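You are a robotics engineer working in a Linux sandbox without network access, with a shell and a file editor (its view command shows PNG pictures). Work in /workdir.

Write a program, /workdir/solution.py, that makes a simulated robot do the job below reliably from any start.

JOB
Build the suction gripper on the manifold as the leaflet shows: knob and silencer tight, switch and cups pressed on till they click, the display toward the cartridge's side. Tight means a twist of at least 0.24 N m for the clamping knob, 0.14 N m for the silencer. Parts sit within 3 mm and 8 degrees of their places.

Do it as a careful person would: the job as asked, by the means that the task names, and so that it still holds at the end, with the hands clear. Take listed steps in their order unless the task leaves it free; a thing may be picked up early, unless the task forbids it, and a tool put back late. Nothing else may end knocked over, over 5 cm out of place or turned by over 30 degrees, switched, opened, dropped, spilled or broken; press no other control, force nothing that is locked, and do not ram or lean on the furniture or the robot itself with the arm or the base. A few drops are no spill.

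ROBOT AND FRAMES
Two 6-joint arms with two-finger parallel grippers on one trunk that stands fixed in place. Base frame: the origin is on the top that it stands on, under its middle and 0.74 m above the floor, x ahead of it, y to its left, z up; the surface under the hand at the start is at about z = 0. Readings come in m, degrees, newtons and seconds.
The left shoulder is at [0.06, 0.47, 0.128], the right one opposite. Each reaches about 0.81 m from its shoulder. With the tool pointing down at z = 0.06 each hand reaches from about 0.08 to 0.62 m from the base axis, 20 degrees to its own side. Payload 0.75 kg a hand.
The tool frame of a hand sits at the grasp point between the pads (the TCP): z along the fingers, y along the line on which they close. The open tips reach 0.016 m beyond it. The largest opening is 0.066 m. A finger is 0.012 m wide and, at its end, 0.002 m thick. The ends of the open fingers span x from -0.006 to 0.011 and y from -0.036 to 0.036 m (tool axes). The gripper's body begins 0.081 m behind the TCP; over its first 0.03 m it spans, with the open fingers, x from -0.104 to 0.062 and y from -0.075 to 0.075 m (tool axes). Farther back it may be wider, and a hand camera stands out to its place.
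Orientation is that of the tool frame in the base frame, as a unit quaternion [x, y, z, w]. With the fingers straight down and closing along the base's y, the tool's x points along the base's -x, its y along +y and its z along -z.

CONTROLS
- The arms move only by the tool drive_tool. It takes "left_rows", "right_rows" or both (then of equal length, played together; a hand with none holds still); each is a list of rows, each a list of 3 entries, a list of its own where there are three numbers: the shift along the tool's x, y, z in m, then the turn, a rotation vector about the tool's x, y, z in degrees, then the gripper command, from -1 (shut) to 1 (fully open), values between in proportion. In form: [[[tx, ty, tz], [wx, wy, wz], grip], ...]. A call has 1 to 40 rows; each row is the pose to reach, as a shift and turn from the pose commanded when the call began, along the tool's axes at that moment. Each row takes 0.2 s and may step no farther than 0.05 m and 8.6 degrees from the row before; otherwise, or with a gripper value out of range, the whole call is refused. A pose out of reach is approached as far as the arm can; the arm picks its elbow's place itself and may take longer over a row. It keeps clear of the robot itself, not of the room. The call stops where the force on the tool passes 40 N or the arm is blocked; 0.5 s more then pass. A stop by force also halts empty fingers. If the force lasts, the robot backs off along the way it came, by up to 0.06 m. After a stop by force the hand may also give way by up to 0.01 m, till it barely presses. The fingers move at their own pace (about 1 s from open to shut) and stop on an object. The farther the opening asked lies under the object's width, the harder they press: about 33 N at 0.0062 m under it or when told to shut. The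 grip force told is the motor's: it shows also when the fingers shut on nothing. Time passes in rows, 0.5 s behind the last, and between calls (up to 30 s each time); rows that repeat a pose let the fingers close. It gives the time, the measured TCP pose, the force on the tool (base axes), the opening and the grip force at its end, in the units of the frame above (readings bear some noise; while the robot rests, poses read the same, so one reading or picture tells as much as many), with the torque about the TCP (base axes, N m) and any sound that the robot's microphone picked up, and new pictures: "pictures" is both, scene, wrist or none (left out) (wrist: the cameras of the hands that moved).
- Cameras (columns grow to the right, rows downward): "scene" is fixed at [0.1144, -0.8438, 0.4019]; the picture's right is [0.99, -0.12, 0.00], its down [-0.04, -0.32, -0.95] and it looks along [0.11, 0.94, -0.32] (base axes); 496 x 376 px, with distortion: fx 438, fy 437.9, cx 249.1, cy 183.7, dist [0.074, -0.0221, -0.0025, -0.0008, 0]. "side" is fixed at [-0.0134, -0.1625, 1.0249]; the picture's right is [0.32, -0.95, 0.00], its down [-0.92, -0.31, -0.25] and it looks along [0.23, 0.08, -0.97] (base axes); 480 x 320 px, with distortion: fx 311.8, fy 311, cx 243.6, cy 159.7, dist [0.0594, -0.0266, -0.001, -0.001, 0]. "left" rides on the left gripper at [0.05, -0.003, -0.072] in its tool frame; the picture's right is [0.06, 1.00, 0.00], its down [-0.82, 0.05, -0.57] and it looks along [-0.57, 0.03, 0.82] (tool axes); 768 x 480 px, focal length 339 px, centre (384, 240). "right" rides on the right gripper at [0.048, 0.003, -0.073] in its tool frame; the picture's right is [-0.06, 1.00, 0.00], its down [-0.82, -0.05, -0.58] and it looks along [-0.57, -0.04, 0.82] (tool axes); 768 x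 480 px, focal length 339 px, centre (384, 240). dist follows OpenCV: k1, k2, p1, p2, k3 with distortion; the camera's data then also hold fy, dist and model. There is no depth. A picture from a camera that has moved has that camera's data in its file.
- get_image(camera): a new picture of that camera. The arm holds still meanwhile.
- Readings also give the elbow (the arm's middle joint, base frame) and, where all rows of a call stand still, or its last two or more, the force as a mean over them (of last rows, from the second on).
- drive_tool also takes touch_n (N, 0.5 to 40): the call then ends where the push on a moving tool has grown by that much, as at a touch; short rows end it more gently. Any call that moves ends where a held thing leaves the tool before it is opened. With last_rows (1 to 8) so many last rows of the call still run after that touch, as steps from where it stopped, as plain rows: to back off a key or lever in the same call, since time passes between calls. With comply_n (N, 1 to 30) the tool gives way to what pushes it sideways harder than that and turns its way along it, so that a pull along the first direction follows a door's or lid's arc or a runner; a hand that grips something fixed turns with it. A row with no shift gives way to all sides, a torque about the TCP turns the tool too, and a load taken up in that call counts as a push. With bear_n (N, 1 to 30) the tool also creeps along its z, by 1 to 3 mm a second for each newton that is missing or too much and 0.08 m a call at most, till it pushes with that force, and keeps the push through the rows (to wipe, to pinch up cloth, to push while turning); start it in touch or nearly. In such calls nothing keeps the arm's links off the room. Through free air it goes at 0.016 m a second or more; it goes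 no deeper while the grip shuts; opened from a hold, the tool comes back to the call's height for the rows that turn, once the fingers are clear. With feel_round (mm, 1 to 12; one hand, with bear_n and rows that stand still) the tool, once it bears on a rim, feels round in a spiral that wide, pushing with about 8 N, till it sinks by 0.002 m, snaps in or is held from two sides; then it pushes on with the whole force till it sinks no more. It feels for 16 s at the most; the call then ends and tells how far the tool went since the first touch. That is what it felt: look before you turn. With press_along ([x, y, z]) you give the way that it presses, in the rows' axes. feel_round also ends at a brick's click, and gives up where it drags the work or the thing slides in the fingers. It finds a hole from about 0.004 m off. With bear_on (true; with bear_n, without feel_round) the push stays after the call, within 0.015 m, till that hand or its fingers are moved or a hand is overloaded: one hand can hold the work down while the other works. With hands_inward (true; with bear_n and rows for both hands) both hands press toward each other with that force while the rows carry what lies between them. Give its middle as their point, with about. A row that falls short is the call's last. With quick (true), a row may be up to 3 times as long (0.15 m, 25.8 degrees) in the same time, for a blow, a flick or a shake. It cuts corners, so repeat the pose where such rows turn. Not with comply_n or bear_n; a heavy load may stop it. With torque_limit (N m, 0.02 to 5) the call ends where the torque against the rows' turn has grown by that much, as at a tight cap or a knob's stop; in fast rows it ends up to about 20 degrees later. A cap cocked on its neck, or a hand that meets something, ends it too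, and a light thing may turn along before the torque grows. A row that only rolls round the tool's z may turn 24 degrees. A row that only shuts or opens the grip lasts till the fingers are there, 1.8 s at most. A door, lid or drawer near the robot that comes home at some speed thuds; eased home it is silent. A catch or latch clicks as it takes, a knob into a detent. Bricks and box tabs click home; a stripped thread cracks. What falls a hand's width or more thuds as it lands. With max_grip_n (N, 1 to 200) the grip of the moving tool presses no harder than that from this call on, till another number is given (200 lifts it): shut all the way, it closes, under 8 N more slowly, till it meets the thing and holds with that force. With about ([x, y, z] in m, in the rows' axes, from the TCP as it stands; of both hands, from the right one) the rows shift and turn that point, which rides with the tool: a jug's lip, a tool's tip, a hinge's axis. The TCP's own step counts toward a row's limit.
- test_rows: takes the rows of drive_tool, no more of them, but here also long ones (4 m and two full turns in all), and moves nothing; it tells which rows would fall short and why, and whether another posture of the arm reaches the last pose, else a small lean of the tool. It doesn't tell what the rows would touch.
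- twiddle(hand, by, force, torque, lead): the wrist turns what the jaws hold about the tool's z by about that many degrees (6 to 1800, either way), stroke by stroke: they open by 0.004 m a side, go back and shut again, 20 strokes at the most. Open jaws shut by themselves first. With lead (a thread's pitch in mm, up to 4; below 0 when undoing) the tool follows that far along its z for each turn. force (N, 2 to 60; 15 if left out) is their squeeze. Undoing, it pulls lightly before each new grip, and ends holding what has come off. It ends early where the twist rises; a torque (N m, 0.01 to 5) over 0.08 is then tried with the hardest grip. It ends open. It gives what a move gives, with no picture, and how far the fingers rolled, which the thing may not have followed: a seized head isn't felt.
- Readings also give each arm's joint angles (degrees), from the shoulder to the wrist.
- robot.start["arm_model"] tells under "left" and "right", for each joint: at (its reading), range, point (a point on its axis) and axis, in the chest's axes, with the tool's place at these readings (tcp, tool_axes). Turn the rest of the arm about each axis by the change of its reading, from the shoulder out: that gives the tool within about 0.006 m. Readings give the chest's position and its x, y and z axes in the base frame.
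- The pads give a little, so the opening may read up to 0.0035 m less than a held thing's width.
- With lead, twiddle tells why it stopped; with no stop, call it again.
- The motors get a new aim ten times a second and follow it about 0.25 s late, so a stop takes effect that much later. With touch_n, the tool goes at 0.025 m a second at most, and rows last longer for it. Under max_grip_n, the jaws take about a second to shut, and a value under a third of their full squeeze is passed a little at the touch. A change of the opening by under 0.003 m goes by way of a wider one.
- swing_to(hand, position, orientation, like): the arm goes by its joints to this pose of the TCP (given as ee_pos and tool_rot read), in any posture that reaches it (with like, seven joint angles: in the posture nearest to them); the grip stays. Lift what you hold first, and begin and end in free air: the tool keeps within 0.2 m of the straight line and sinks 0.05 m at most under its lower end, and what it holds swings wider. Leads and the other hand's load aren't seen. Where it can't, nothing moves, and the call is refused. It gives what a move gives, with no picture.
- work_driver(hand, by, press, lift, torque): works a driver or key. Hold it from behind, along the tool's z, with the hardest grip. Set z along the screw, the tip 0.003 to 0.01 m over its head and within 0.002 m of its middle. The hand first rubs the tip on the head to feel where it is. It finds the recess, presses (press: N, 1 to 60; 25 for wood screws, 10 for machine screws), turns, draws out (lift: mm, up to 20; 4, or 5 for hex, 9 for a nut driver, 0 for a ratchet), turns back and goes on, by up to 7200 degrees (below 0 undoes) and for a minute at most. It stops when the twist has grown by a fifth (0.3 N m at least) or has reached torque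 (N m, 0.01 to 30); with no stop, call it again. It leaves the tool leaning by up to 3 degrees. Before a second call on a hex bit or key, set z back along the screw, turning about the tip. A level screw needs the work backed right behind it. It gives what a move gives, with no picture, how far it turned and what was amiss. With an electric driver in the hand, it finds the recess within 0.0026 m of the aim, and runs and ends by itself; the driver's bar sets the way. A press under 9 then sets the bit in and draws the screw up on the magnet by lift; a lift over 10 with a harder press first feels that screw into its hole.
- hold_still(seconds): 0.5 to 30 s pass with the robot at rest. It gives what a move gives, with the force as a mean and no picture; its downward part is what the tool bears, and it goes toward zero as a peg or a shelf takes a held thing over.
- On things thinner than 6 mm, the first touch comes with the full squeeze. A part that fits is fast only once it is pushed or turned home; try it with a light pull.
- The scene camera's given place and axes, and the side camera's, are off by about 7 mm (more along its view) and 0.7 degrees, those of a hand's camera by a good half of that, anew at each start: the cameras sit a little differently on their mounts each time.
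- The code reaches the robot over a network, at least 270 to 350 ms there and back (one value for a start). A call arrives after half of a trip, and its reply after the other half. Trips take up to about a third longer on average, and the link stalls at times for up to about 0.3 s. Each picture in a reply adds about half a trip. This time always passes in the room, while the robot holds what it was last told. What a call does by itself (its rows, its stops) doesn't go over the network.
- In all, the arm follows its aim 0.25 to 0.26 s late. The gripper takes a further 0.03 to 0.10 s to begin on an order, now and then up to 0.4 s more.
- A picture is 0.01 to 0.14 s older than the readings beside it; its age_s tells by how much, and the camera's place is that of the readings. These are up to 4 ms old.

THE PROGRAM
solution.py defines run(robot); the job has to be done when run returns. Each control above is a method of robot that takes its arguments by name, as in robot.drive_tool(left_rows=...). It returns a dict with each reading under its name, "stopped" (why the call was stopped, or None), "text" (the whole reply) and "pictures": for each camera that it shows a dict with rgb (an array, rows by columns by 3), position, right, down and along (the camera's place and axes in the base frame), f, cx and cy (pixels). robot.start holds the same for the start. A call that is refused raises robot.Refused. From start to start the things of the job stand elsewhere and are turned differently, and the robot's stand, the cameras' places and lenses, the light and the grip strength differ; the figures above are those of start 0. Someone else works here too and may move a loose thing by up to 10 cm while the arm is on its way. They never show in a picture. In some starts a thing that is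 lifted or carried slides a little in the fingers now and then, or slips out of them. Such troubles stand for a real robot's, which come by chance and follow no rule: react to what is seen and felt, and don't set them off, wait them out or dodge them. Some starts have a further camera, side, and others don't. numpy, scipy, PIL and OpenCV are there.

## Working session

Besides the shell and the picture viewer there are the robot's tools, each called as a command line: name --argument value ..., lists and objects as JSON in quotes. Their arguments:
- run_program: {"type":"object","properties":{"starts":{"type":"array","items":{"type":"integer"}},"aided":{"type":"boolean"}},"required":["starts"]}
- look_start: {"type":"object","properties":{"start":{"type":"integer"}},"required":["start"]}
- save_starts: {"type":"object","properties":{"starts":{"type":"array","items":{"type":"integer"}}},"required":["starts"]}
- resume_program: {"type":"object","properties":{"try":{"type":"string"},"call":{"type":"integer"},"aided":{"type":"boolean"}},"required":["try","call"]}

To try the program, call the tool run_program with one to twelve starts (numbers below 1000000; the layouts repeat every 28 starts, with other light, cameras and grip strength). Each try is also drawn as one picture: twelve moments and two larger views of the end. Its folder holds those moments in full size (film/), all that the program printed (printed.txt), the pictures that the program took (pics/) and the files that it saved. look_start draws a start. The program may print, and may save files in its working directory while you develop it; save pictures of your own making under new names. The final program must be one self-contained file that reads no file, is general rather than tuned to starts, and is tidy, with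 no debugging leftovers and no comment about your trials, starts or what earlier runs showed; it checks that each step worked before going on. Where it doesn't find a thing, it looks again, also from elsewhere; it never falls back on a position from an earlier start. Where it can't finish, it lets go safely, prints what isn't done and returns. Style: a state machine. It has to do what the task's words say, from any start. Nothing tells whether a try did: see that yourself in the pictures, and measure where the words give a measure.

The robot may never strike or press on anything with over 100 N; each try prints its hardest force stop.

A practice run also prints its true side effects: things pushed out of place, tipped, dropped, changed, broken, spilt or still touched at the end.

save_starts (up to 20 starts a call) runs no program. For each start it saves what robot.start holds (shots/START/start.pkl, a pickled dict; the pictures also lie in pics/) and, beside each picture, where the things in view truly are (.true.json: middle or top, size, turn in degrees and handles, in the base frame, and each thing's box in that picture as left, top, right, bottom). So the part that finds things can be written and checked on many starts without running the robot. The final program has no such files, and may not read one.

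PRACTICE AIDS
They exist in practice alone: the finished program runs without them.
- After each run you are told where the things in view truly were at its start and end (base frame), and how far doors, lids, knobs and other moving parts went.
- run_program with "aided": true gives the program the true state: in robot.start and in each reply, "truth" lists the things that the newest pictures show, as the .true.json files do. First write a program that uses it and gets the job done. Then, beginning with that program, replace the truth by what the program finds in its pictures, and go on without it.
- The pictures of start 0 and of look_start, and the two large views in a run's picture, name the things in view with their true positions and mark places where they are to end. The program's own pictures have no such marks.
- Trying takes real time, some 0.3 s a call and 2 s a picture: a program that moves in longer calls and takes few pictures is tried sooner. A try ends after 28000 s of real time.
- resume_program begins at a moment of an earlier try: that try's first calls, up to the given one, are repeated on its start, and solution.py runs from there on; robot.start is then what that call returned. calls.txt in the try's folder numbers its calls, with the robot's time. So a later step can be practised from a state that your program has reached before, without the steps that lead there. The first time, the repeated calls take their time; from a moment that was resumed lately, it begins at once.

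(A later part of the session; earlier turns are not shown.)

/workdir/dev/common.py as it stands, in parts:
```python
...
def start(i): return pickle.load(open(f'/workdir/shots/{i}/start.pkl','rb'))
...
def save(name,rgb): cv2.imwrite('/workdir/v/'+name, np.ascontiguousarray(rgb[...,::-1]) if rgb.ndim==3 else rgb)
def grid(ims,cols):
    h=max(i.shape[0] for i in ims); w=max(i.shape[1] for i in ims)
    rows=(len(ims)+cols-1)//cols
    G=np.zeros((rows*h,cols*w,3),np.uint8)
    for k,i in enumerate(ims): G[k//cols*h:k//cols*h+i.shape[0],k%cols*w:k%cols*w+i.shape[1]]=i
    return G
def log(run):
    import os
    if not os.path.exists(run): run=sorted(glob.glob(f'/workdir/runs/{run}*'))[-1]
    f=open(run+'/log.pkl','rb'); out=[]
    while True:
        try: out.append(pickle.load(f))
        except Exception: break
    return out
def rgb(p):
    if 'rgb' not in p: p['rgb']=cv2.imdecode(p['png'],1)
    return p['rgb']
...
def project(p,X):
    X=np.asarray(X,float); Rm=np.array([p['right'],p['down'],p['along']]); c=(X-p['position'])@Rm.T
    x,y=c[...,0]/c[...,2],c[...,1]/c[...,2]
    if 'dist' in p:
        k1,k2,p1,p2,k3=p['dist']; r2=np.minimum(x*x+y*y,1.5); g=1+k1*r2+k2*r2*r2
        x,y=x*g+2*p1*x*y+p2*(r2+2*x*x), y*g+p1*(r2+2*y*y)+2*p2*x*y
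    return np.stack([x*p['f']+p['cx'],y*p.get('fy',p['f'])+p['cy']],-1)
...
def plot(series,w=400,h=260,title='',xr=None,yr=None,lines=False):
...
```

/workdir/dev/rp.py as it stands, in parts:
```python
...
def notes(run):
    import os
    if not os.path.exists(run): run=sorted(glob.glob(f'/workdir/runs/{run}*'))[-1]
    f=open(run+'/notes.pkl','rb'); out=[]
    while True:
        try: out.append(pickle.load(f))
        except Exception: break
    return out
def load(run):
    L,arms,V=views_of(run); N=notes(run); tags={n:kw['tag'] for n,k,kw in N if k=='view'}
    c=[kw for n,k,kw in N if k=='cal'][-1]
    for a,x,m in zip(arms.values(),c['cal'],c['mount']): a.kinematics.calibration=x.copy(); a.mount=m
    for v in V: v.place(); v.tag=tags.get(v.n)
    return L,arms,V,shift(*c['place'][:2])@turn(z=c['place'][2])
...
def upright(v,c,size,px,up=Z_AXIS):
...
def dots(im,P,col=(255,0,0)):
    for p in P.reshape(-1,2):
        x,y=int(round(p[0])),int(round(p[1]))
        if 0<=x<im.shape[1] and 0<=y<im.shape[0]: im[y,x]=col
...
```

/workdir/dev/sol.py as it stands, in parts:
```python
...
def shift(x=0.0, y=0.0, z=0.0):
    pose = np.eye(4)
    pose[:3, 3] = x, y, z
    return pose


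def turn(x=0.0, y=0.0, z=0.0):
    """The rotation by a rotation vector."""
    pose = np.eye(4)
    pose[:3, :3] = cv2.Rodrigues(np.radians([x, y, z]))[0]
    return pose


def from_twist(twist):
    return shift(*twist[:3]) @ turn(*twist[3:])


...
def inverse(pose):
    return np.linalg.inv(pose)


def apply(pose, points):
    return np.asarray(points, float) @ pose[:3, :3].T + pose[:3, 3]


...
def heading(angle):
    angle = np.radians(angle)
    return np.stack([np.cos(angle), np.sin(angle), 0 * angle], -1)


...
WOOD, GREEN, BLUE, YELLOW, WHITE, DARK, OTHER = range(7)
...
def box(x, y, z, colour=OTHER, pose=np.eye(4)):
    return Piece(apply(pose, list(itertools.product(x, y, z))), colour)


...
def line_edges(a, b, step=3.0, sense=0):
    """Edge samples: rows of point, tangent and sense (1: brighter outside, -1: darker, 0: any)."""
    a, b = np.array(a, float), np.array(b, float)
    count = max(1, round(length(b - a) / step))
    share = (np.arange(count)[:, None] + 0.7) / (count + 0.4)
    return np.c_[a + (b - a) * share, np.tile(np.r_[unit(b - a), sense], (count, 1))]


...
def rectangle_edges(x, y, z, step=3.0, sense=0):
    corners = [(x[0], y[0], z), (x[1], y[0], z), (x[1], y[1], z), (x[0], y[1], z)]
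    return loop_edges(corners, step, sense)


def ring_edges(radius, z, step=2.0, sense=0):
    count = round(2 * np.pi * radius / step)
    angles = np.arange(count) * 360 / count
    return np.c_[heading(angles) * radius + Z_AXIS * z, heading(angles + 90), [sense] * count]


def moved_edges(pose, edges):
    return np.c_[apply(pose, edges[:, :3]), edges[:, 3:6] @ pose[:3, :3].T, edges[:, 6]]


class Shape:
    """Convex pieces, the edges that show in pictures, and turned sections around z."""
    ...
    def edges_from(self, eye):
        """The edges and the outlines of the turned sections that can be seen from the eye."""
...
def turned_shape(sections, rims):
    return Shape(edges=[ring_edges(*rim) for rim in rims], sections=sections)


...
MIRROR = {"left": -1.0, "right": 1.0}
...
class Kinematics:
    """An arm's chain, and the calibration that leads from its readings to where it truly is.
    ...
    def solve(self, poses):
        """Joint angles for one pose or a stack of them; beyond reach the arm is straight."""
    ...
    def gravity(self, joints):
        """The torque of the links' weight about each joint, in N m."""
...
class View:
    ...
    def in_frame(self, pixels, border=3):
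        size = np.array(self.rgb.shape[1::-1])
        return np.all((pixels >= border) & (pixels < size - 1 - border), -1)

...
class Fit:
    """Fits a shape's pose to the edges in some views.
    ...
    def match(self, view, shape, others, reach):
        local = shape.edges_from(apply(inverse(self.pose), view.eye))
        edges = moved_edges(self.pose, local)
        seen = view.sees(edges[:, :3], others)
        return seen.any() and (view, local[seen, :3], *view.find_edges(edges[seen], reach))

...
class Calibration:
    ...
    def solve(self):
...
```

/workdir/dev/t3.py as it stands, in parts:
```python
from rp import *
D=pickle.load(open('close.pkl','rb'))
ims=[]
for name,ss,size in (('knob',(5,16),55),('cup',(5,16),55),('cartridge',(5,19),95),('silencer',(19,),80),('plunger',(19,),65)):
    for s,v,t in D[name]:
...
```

View /workdir/v/a.png

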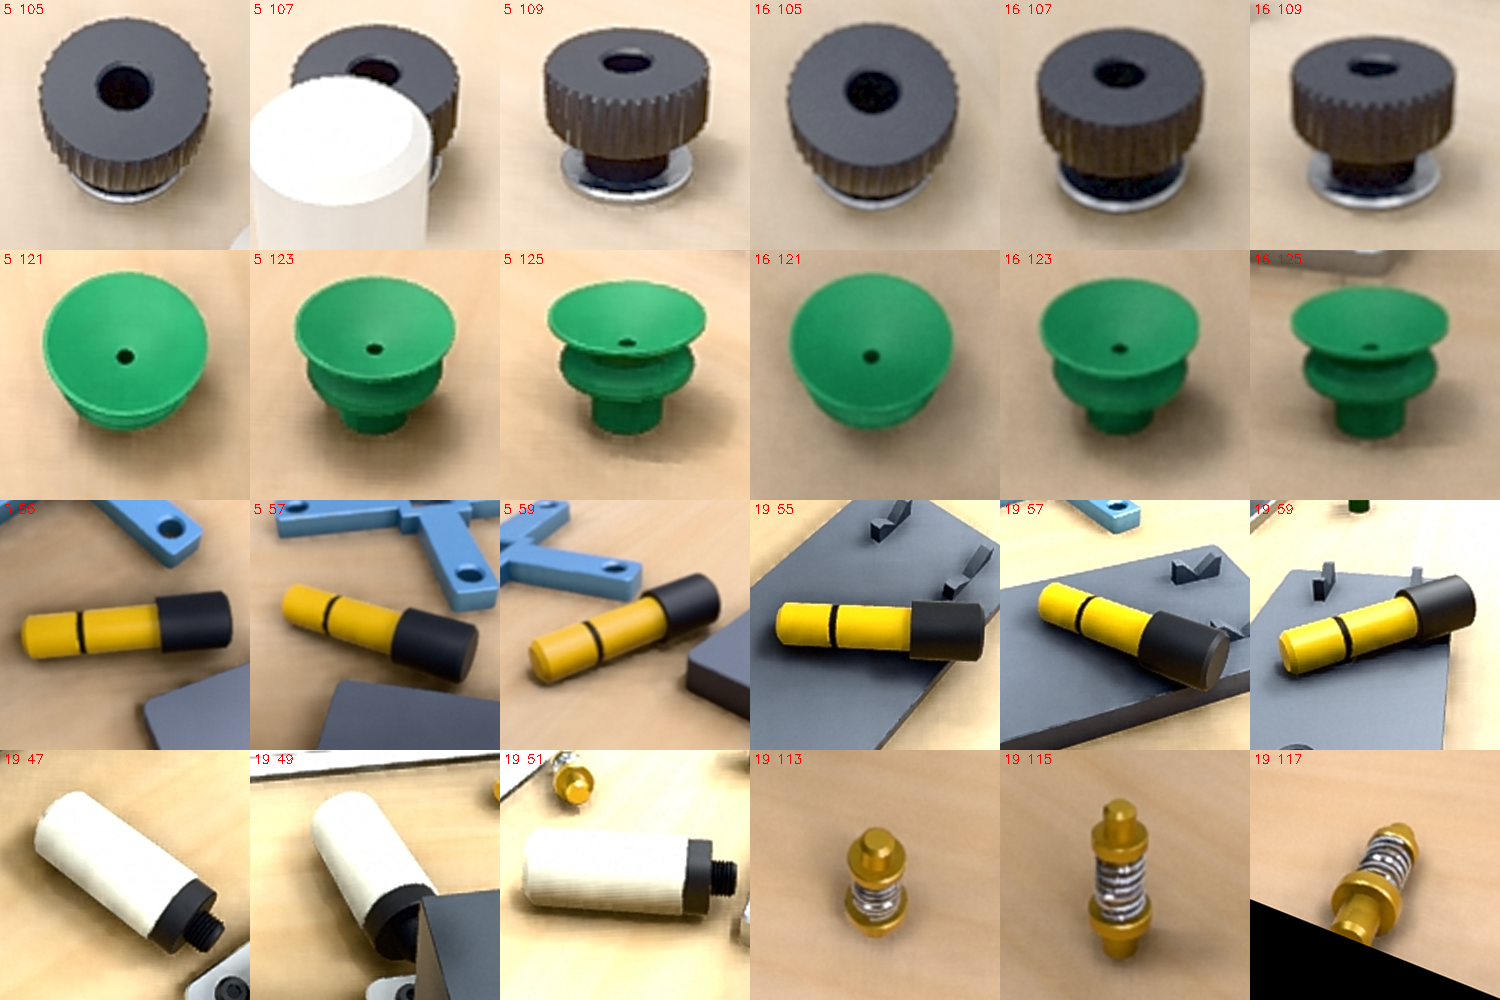

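```bash
cd /workdir/dev; cat > prof.py <<'EOF'
from rp import *
import sys
D=pickle.load(open('close.pkl','rb'))
def sw(p):
    x,y,z=(-p['hx'],p['hx']),(-p['hy'],p['hy']),(p['z0'],p['z1'])
    edges=[rectangle_edges(x,y,l,2.5) for l in z]+[line_edges((a,b,z[0]),(a,b,z[1]),2.5) for a in x for b in y]+[ring_edges(p['r'],.7)]
    return Shape([box(x,y,z,WHITE)],edges,[(0,z[0],p['r'],p['r'],YELLOW)])
def cr(p):
    pieces,edges=[],[rectangle_edges((-p['sq'],p['sq']),(-p['sq'],p['sq']),12)]
    for q in range(4):
        pose=turn(z=90*q); w=p['w']; h=p['hub']
        pieces+=[box((h,79),(-w,w),(0,p['zt']),BLUE,pose),box((p['sq'],h),(-h,h),(0,12),BLUE,pose)]
        arm=[moved_edges(shift(x=p['hole']),ring_edges(p['r'],p['zt'],sense=1))]
        for z in (0.3,p['zt']):
            arm+=[line_edges((17,y,z),(76,y,z),4) for y in (-w,w)]+[line_edges((79,-7,z),(79,7,z))]+[line_edges((h,s*(w+1),z),(h,s*h,z)) for s in (1,-1)]
        edges.append(moved_edges(pose,np.concatenate(arm)))
    return Shape(pieces,edges)
M={
'plunger':(dict(r0=4.8,a=11,b=15,rs=6.8,c=36,d=40,ru=7,rn=4,t=47.5),lambda p:turned_shape([(0,p['a'],p['r0'],p['r0'],YELLOW),(p['a'],p['b'],8.5,8.5,YELLOW),(p['b'],p['c'],p['rs'],p['rs'],OTHER),(p['c'],p['d'],p['ru'],p['ru'],YELLOW),(p['d'],p['t'],p['rn'],p['rn'],YELLOW),(p['t'],49,p['rn'],p['rn']-49+p['t'],YELLOW)],[(p['r0'],1),(8.5,p['a']),(8.5,p['b']),(p['ru'],p['c']),(p['ru'],p['d']),(p['rn'],p['t'])]),49),
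'cup':(dict(r0=7.3,a=9,b=13,c=14.5,rb=14.5,d=18,rw=9,t=25.3),lambda p:turned_shape([(0,p['a'],p['r0'],p['r0'],GREEN),(p['a'],p['b'],p['r0'],p['rb'],GREEN),(p['b'],p['c'],p['rb'],p['rb'],GREEN),(p['c'],p['d'],p['rb'],p['rw'],GREEN),(p['d'],p['t'],p['rw'],17,GREEN)],[(p['r0'],0),(p['rb'],p['b']),(17,p['t'])]),26),
'knob':(dict(rw=15,w=1.5,rn=9.5,a=14,rh=5.5,R=17.8),lambda p:turned_shape([(0,p['w'],p['rw'],p['rw'],OTHER),(p['w'],p['a'],p['rn'],p['rn'],DARK),(p['a'],28,p['R'],p['R'],DARK)],[(p['R'],p['a']),(p['R'],28),(p['rh'],28),(p['rw'],p['w'])]),28),
'silencer':(dict(r0=5.8,a=9,b=16,rb=12.3,t=63.5,rt=10,R=12.5),lambda p:turned_shape([(0,p['a'],p['r0'],p['r0'],DARK),(p['a'],p['b'],p['rb'],p['rb'],DARK),(p['b'],p['t'],p['R'],p['R'],WHITE),(p['t'],66,p['R'],p['rt'],WHITE)],[(p['r0'],.5),(p['rb'],p['a']),(p['R'],p['b']),(p['R'],p['t']),(p['rt'],66)]),66),
'cartridge':(dict(r=7.9,a=50,c=2,e=74.5),lambda p:turned_shape([(0,p['c'],p['r']-2,p['r'],YELLOW),(p['c'],p['a'],p['r'],p['r'],YELLOW),(p['a'],p['e'],11,11,DARK),(p['e'],76,11,9.5,DARK)],[(p['r']-2,0),(11,p['a']),(9.5,76)]),76),
'switch':(dict(hx=13.8,hy=11.8,z0=9,z1=42.8,r=4.8),sw,43),
'cross':(dict(sq=10.5,w=9,hub=15,zt=12,hole=70,r=5.5),cr,12),
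}
name=sys.argv[1]; p,make,H=M[name]; shape=make(p); items=[]
for s,v,t in D[name]:
    c=np.array(t['centre'])*1000; lying=t.get('tilt',0)>45
    if name=='cartridge': lying=True
    G=[shift(*c)@shift(dx,dy)@turn(z=a)@turn(y=90*lying)@turn(z=r)@shift(z=-H/2) for a in (range(0,360,15) if lying or name in('switch','cross') else [0]) for r in ((0,90) if lying and name=='switch' else [0]) for dx in ((0,4) if lying or name=='cross' else (-4,0,4,8)) for dy in ((0,) if lying or name=='cross' else (-5,0,5))]
    if name=='cross': G=G[:12]
    fits=[Fit([v],shape,g,shift(*apply(g,(0,0,H/2))),(15,15,3,1+2*lying,1+2*lying,15),reaches=(14,10,6,4,3,2)) for g in G]
    f=max(fits,key=lambda f:f.quality); items.append([v,f.pose,f.quality])
print([round(i[2],2) for i in items]); q=np.median([i[2] for i in items]); items=[i for i in items if i[2]>q-.15]
def score(p,keep=False):
    shape=make(p); tot=[]
    for it in items:
        v,g,_=it; f=Fit([v],shape,g,shift(*apply(g,(0,0,H/2))),(3,3,1,.5,.5,3),reaches=(3,2))
        m=f.match(v,shape,(),2)
        if not m: continue
        _,loc,found,n,w=m; miss=np.sum((v.project(apply(f.pose,loc))-found)*n,1); tot.append(np.mean(w*np.exp(-miss**2/2/.6**2)))
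        if keep: it[1]=f.pose
    return np.mean(tot)
best=score(p)
for step in (.8,.4,.4,.2,.1):
    for k in p:
        for sg in (1,-1):
            while True:
                q=dict(p); q[k]=round(q[k]+sg*step,2)
                try: sc=score(q)
                except Exception: break
                if sc>best+.001: best,p=sc,q
                else: break
    score(p,True); best=score(p)
print(name,round(best,3),p); shape=make(p); ims=[]
for v,g,_ in [items[i] for i in (2,len(items)//2+1,-1)]:
    im,pr=upright(v,apply(g,(0,0,H/2)),2.2*shape.radius,370); dots(im,pr(apply(g,shape.edges_from(apply(inverse(g),v.eye))[:,:3]))); ims.append(im)
pickle.dump(ims,open(f'/tmp/{name}.pkl','wb'))
EOF
export OMP_NUM_THREADS=1; (for n in plunger cup knob cross; do python3 prof.py $n; done) & (for n in silencer cartridge switch; do python3 prof.py $n; done); wait
python3 -c "
from common import *
I=[pickle.load(open(f'/tmp/{n}.pkl','rb')) for n in 'plunger cup knob silencer cartridge switch cross'.split()]
save('a.png',grid([I[0][0],I[0][1],I[1][0],I[1][1],I[2][0],I[3][0],I[3][2],I[4][0],I[5][0],I[5][1],I[6][0],I[6][1]],4))"
```

```text
[0.64, 0.93, 0.83, 0.89, 0.9, 0.96, 0.9, 0.93, 0.94, 0.81, 0.91, 0.93, 0.76, 0.69, 0.79]
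silencer 0.831 {'r0': 5.4, 'a': 8.2, 'b': 16, 'rb': 11.9, 't': 63.5, 'rt': 10, 'R': 12.5}
[0.87, 0.82, 0.81, 0.82, 0.8, 0.82, 0.77, 0.87, 0.77, 0.85, 0.79, 0.8, 0.86, 0.82, 0.73]
plunger 0.757 {'r0': 5.0, 'a': 10.2, 'b': 15.8, 'rs': 7.1, 'c': 36.8, 'd': 39.8, 'ru': 7.2, 'rn': 4, 't': 47.5}
[0.97, 0.99, 0.9, 0.97, 1.0, 0.81, 0.96, 0.97, 0.85, 0.99, 0.96, 0.92, 0.99, 0.97, 0.88]
cup 0.894 {'r0': 7.9, 'a': 9.8, 'b': 12.8, 'c': 15.3, 'rb': 14.6, 'd': 20.0, 'rw': 9, 't': 25.3}
[0.88, 0.93, 0.74, 0.94, 0.89, 0.92, 0.92, 0.87, 0.88, 0.95, 0.75, 0.83, 0.97, 0.91, 0.93]
cartridge 0.817 {'r': 8.2, 'a': 50, 'c': 1.6, 'e': 74.4}
[0.67, 0.49, 0.62, 0.75, 0.7, 0.79, 0.78, 0.69, 0.54, 0.15, 0.72, 0.81, 0.58]
knob 0.697 {'rw': 15.4, 'w': 1.7, 'rn': 10.3, 'a': 14.4, 'rh': 5.5, 'R': 18.0}
[0.36, 0.37, 0.63, 0.6, 0.61, 0.57, 0.42, 0.54, 0.64, 0.58, 0.49, 0.6, 0.45, 0.51, 0.55]
cross 0.77 {'sq': 11.5, 'w': 10.0, 'hub': 15, 'zt': 11.2, 'hole': 68.0, 'r': 5.1}
[0.84, 0.9, 0.98, 0.94, 0.94, 0.82, 0.9, 0.87, 0.93, 0.99, 0.93, 0.94, 0.89, 0.8, 0.95]
switch 0.792 {'hx': 13.9, 'hy': 11.8, 'z0': 8.9, 'z1': 42.8, 'r': 5.2}
```

View /workdir/v/a.png

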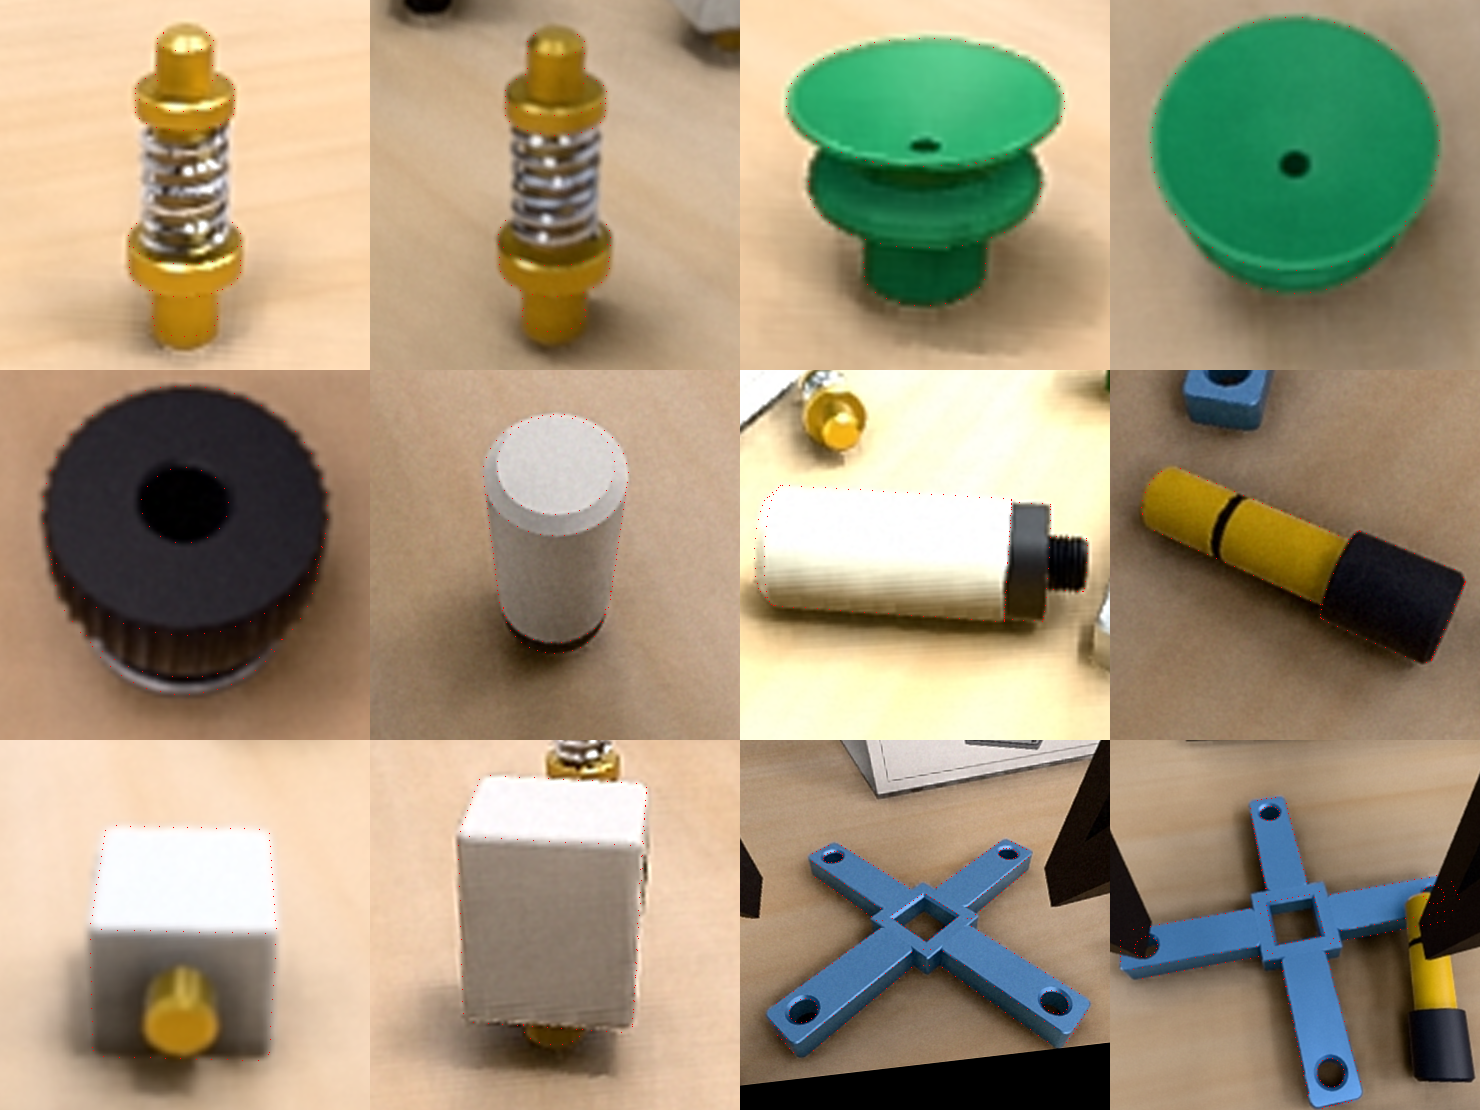

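```bash
cd /workdir/dev; export OMP_NUM_THREADS=1; sed -i "s/dict(sq=10.5,w=9,hub=15,zt=12,hole=70,r=5.5)/dict(sq=11.7,w=10,hub=16.6,zt=12,hole=68,r=6.2)/; s/line_edges((17,y,z)/line_edges((19,y,z)/" prof.py; python3 prof.py cross &
cat > t4.py <<'EOF'
from rp import *
S_=[]
for s in (5,10,16,18,19):
    N=[kw for n,k,kw in notes(f'008_start{s}') if k=='drive']; L=log(f'008_start{s}'); idx=[n for n,k,kw in notes(f'008_start{s}') if k=='drive']
    R=[]
    for i in range(1,len(N)-1):
        a,b,c=N[i-1:i+2]
        if a['side']==b['side']==c['side'] and np.allclose(b['command'],c['command']):
            k=Kinematics(b['side'],np.array([60,-470*MIRROR[b['side']],128.])); rows=L[idx[i]][2][b['side']+'_rows']
            if len(rows)<3: continue
            r=rows[-2]; q=k.solve(b['command']); d=q-k.solve(a['command']@from_twist(np.r_[np.array(r[0])*1000,r[1]]))
            R.append((d,c['joints']-q,c['joints']-b['joints'],k.gravity(q)))
    S_.append(np.array(R))
ims=[plot([(np.clip(R[:,0,j],-3,3),R[:,1,j]) for R in S_],title=f'j{j} q-cmd vs last step') for j in range(6)]
ims+=[plot([(R[:,3,j],R[:,1,j]) for R in S_],title=f'j{j} q-cmd vs load') for j in (1,2,3,4)]
ims+=[plot([(np.clip(R[:,0,j],-3,3),R[:,2,j]) for R in S_],title=f'j{j} creep') for j in (1,4)]
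save('a.png',grid(ims,4))
EOF
python3 t4.py; wait
```

```text
[0.77, 0.66, 0.74, 0.81, 0.8, 0.8, 0.82, 0.83, 0.83, 0.74, 0.76, 0.77, 0.85, 0.78, 0.85]
cross 0.788 {'sq': 11.5, 'w': 10, 'hub': 18.0, 'zt': 11.2, 'hole': 68.0, 'r': 5.1}
```

View /workdir/v/a.png

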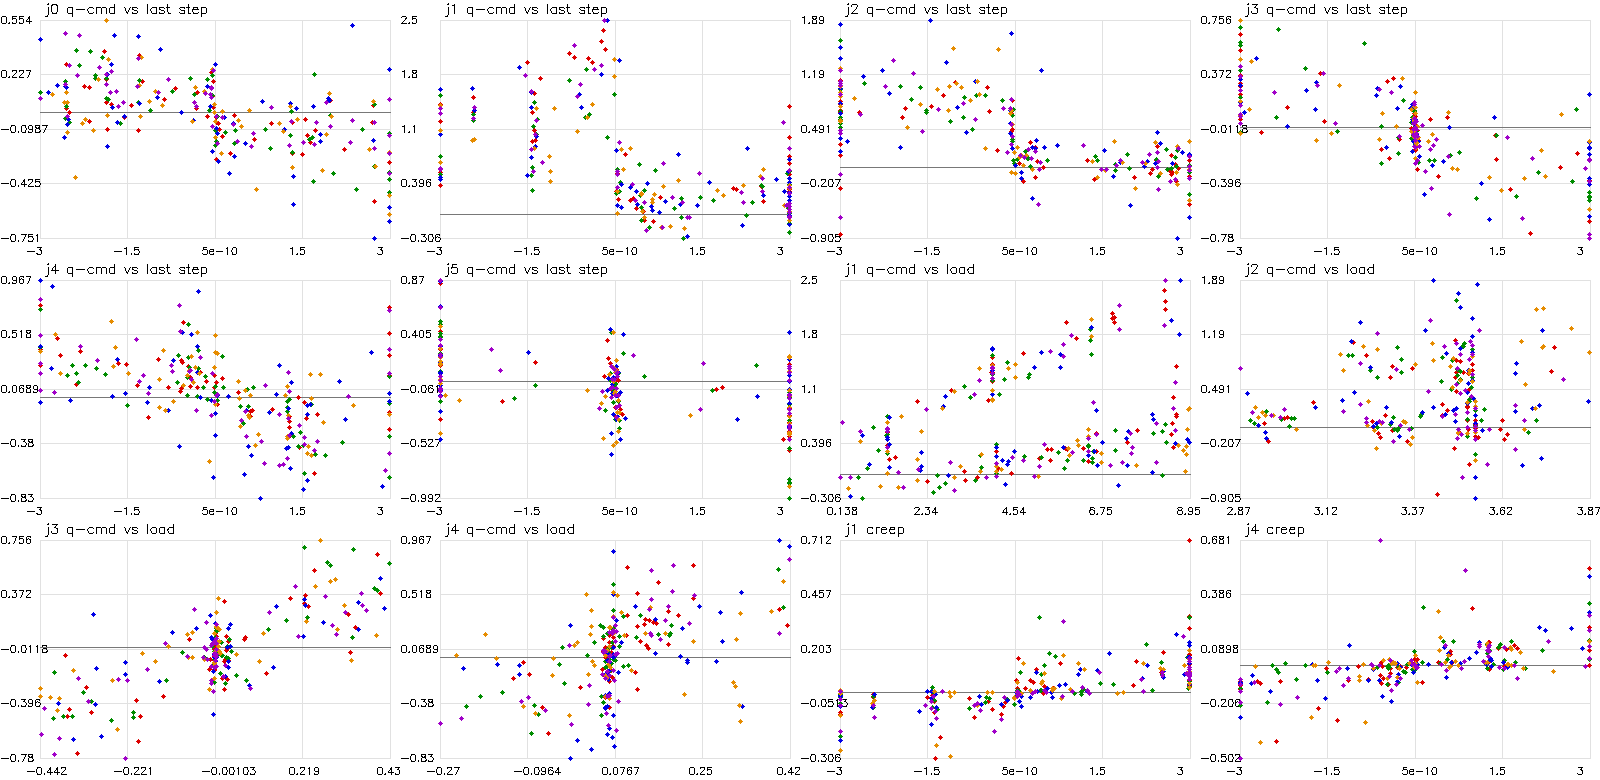

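```bash
cd /workdir/dev; cat > t5.py <<'EOF'
from rp import *
ims=[]
for s in (2,7):
    p=start(s)['pictures']['scene']; im=cv2.resize(p['rgb'],None,fx=2,fy=2,interpolation=cv2.INTER_CUBIC)
    for x in range(-100,101,50):
        for z in range(0,451,50): u=(project(p,np.array([x,0,z])/1000)*2).astype(int); cv2.circle(im,tuple(u),2,(255,0,0) if x else (0,0,255),-1)
    ims.append(im[0:520,100:620])
L,arms,V,M=load('008_start5')
for v in V:
    if v.tag=='survey' and v.in_frame(v.project(np.array([25,0,30.])),20) and len(ims)<6:
        im=v.rgb.copy()
        for z in (0,50,100): dots(im,v.project(heading(np.arange(0,360,2))*42+(25,0,z)))
        for z in (0,100): dots(im,v.project(heading(np.arange(0,360,2))*60+(60,470*v.arm.kinematics.sign,z)))
        ims.append(cv2.resize(im,(520,325),interpolation=cv2.INTER_AREA))
save('a.png',grid(ims,3))
EOF
python3 t5.py
```

```text
(no output)
```

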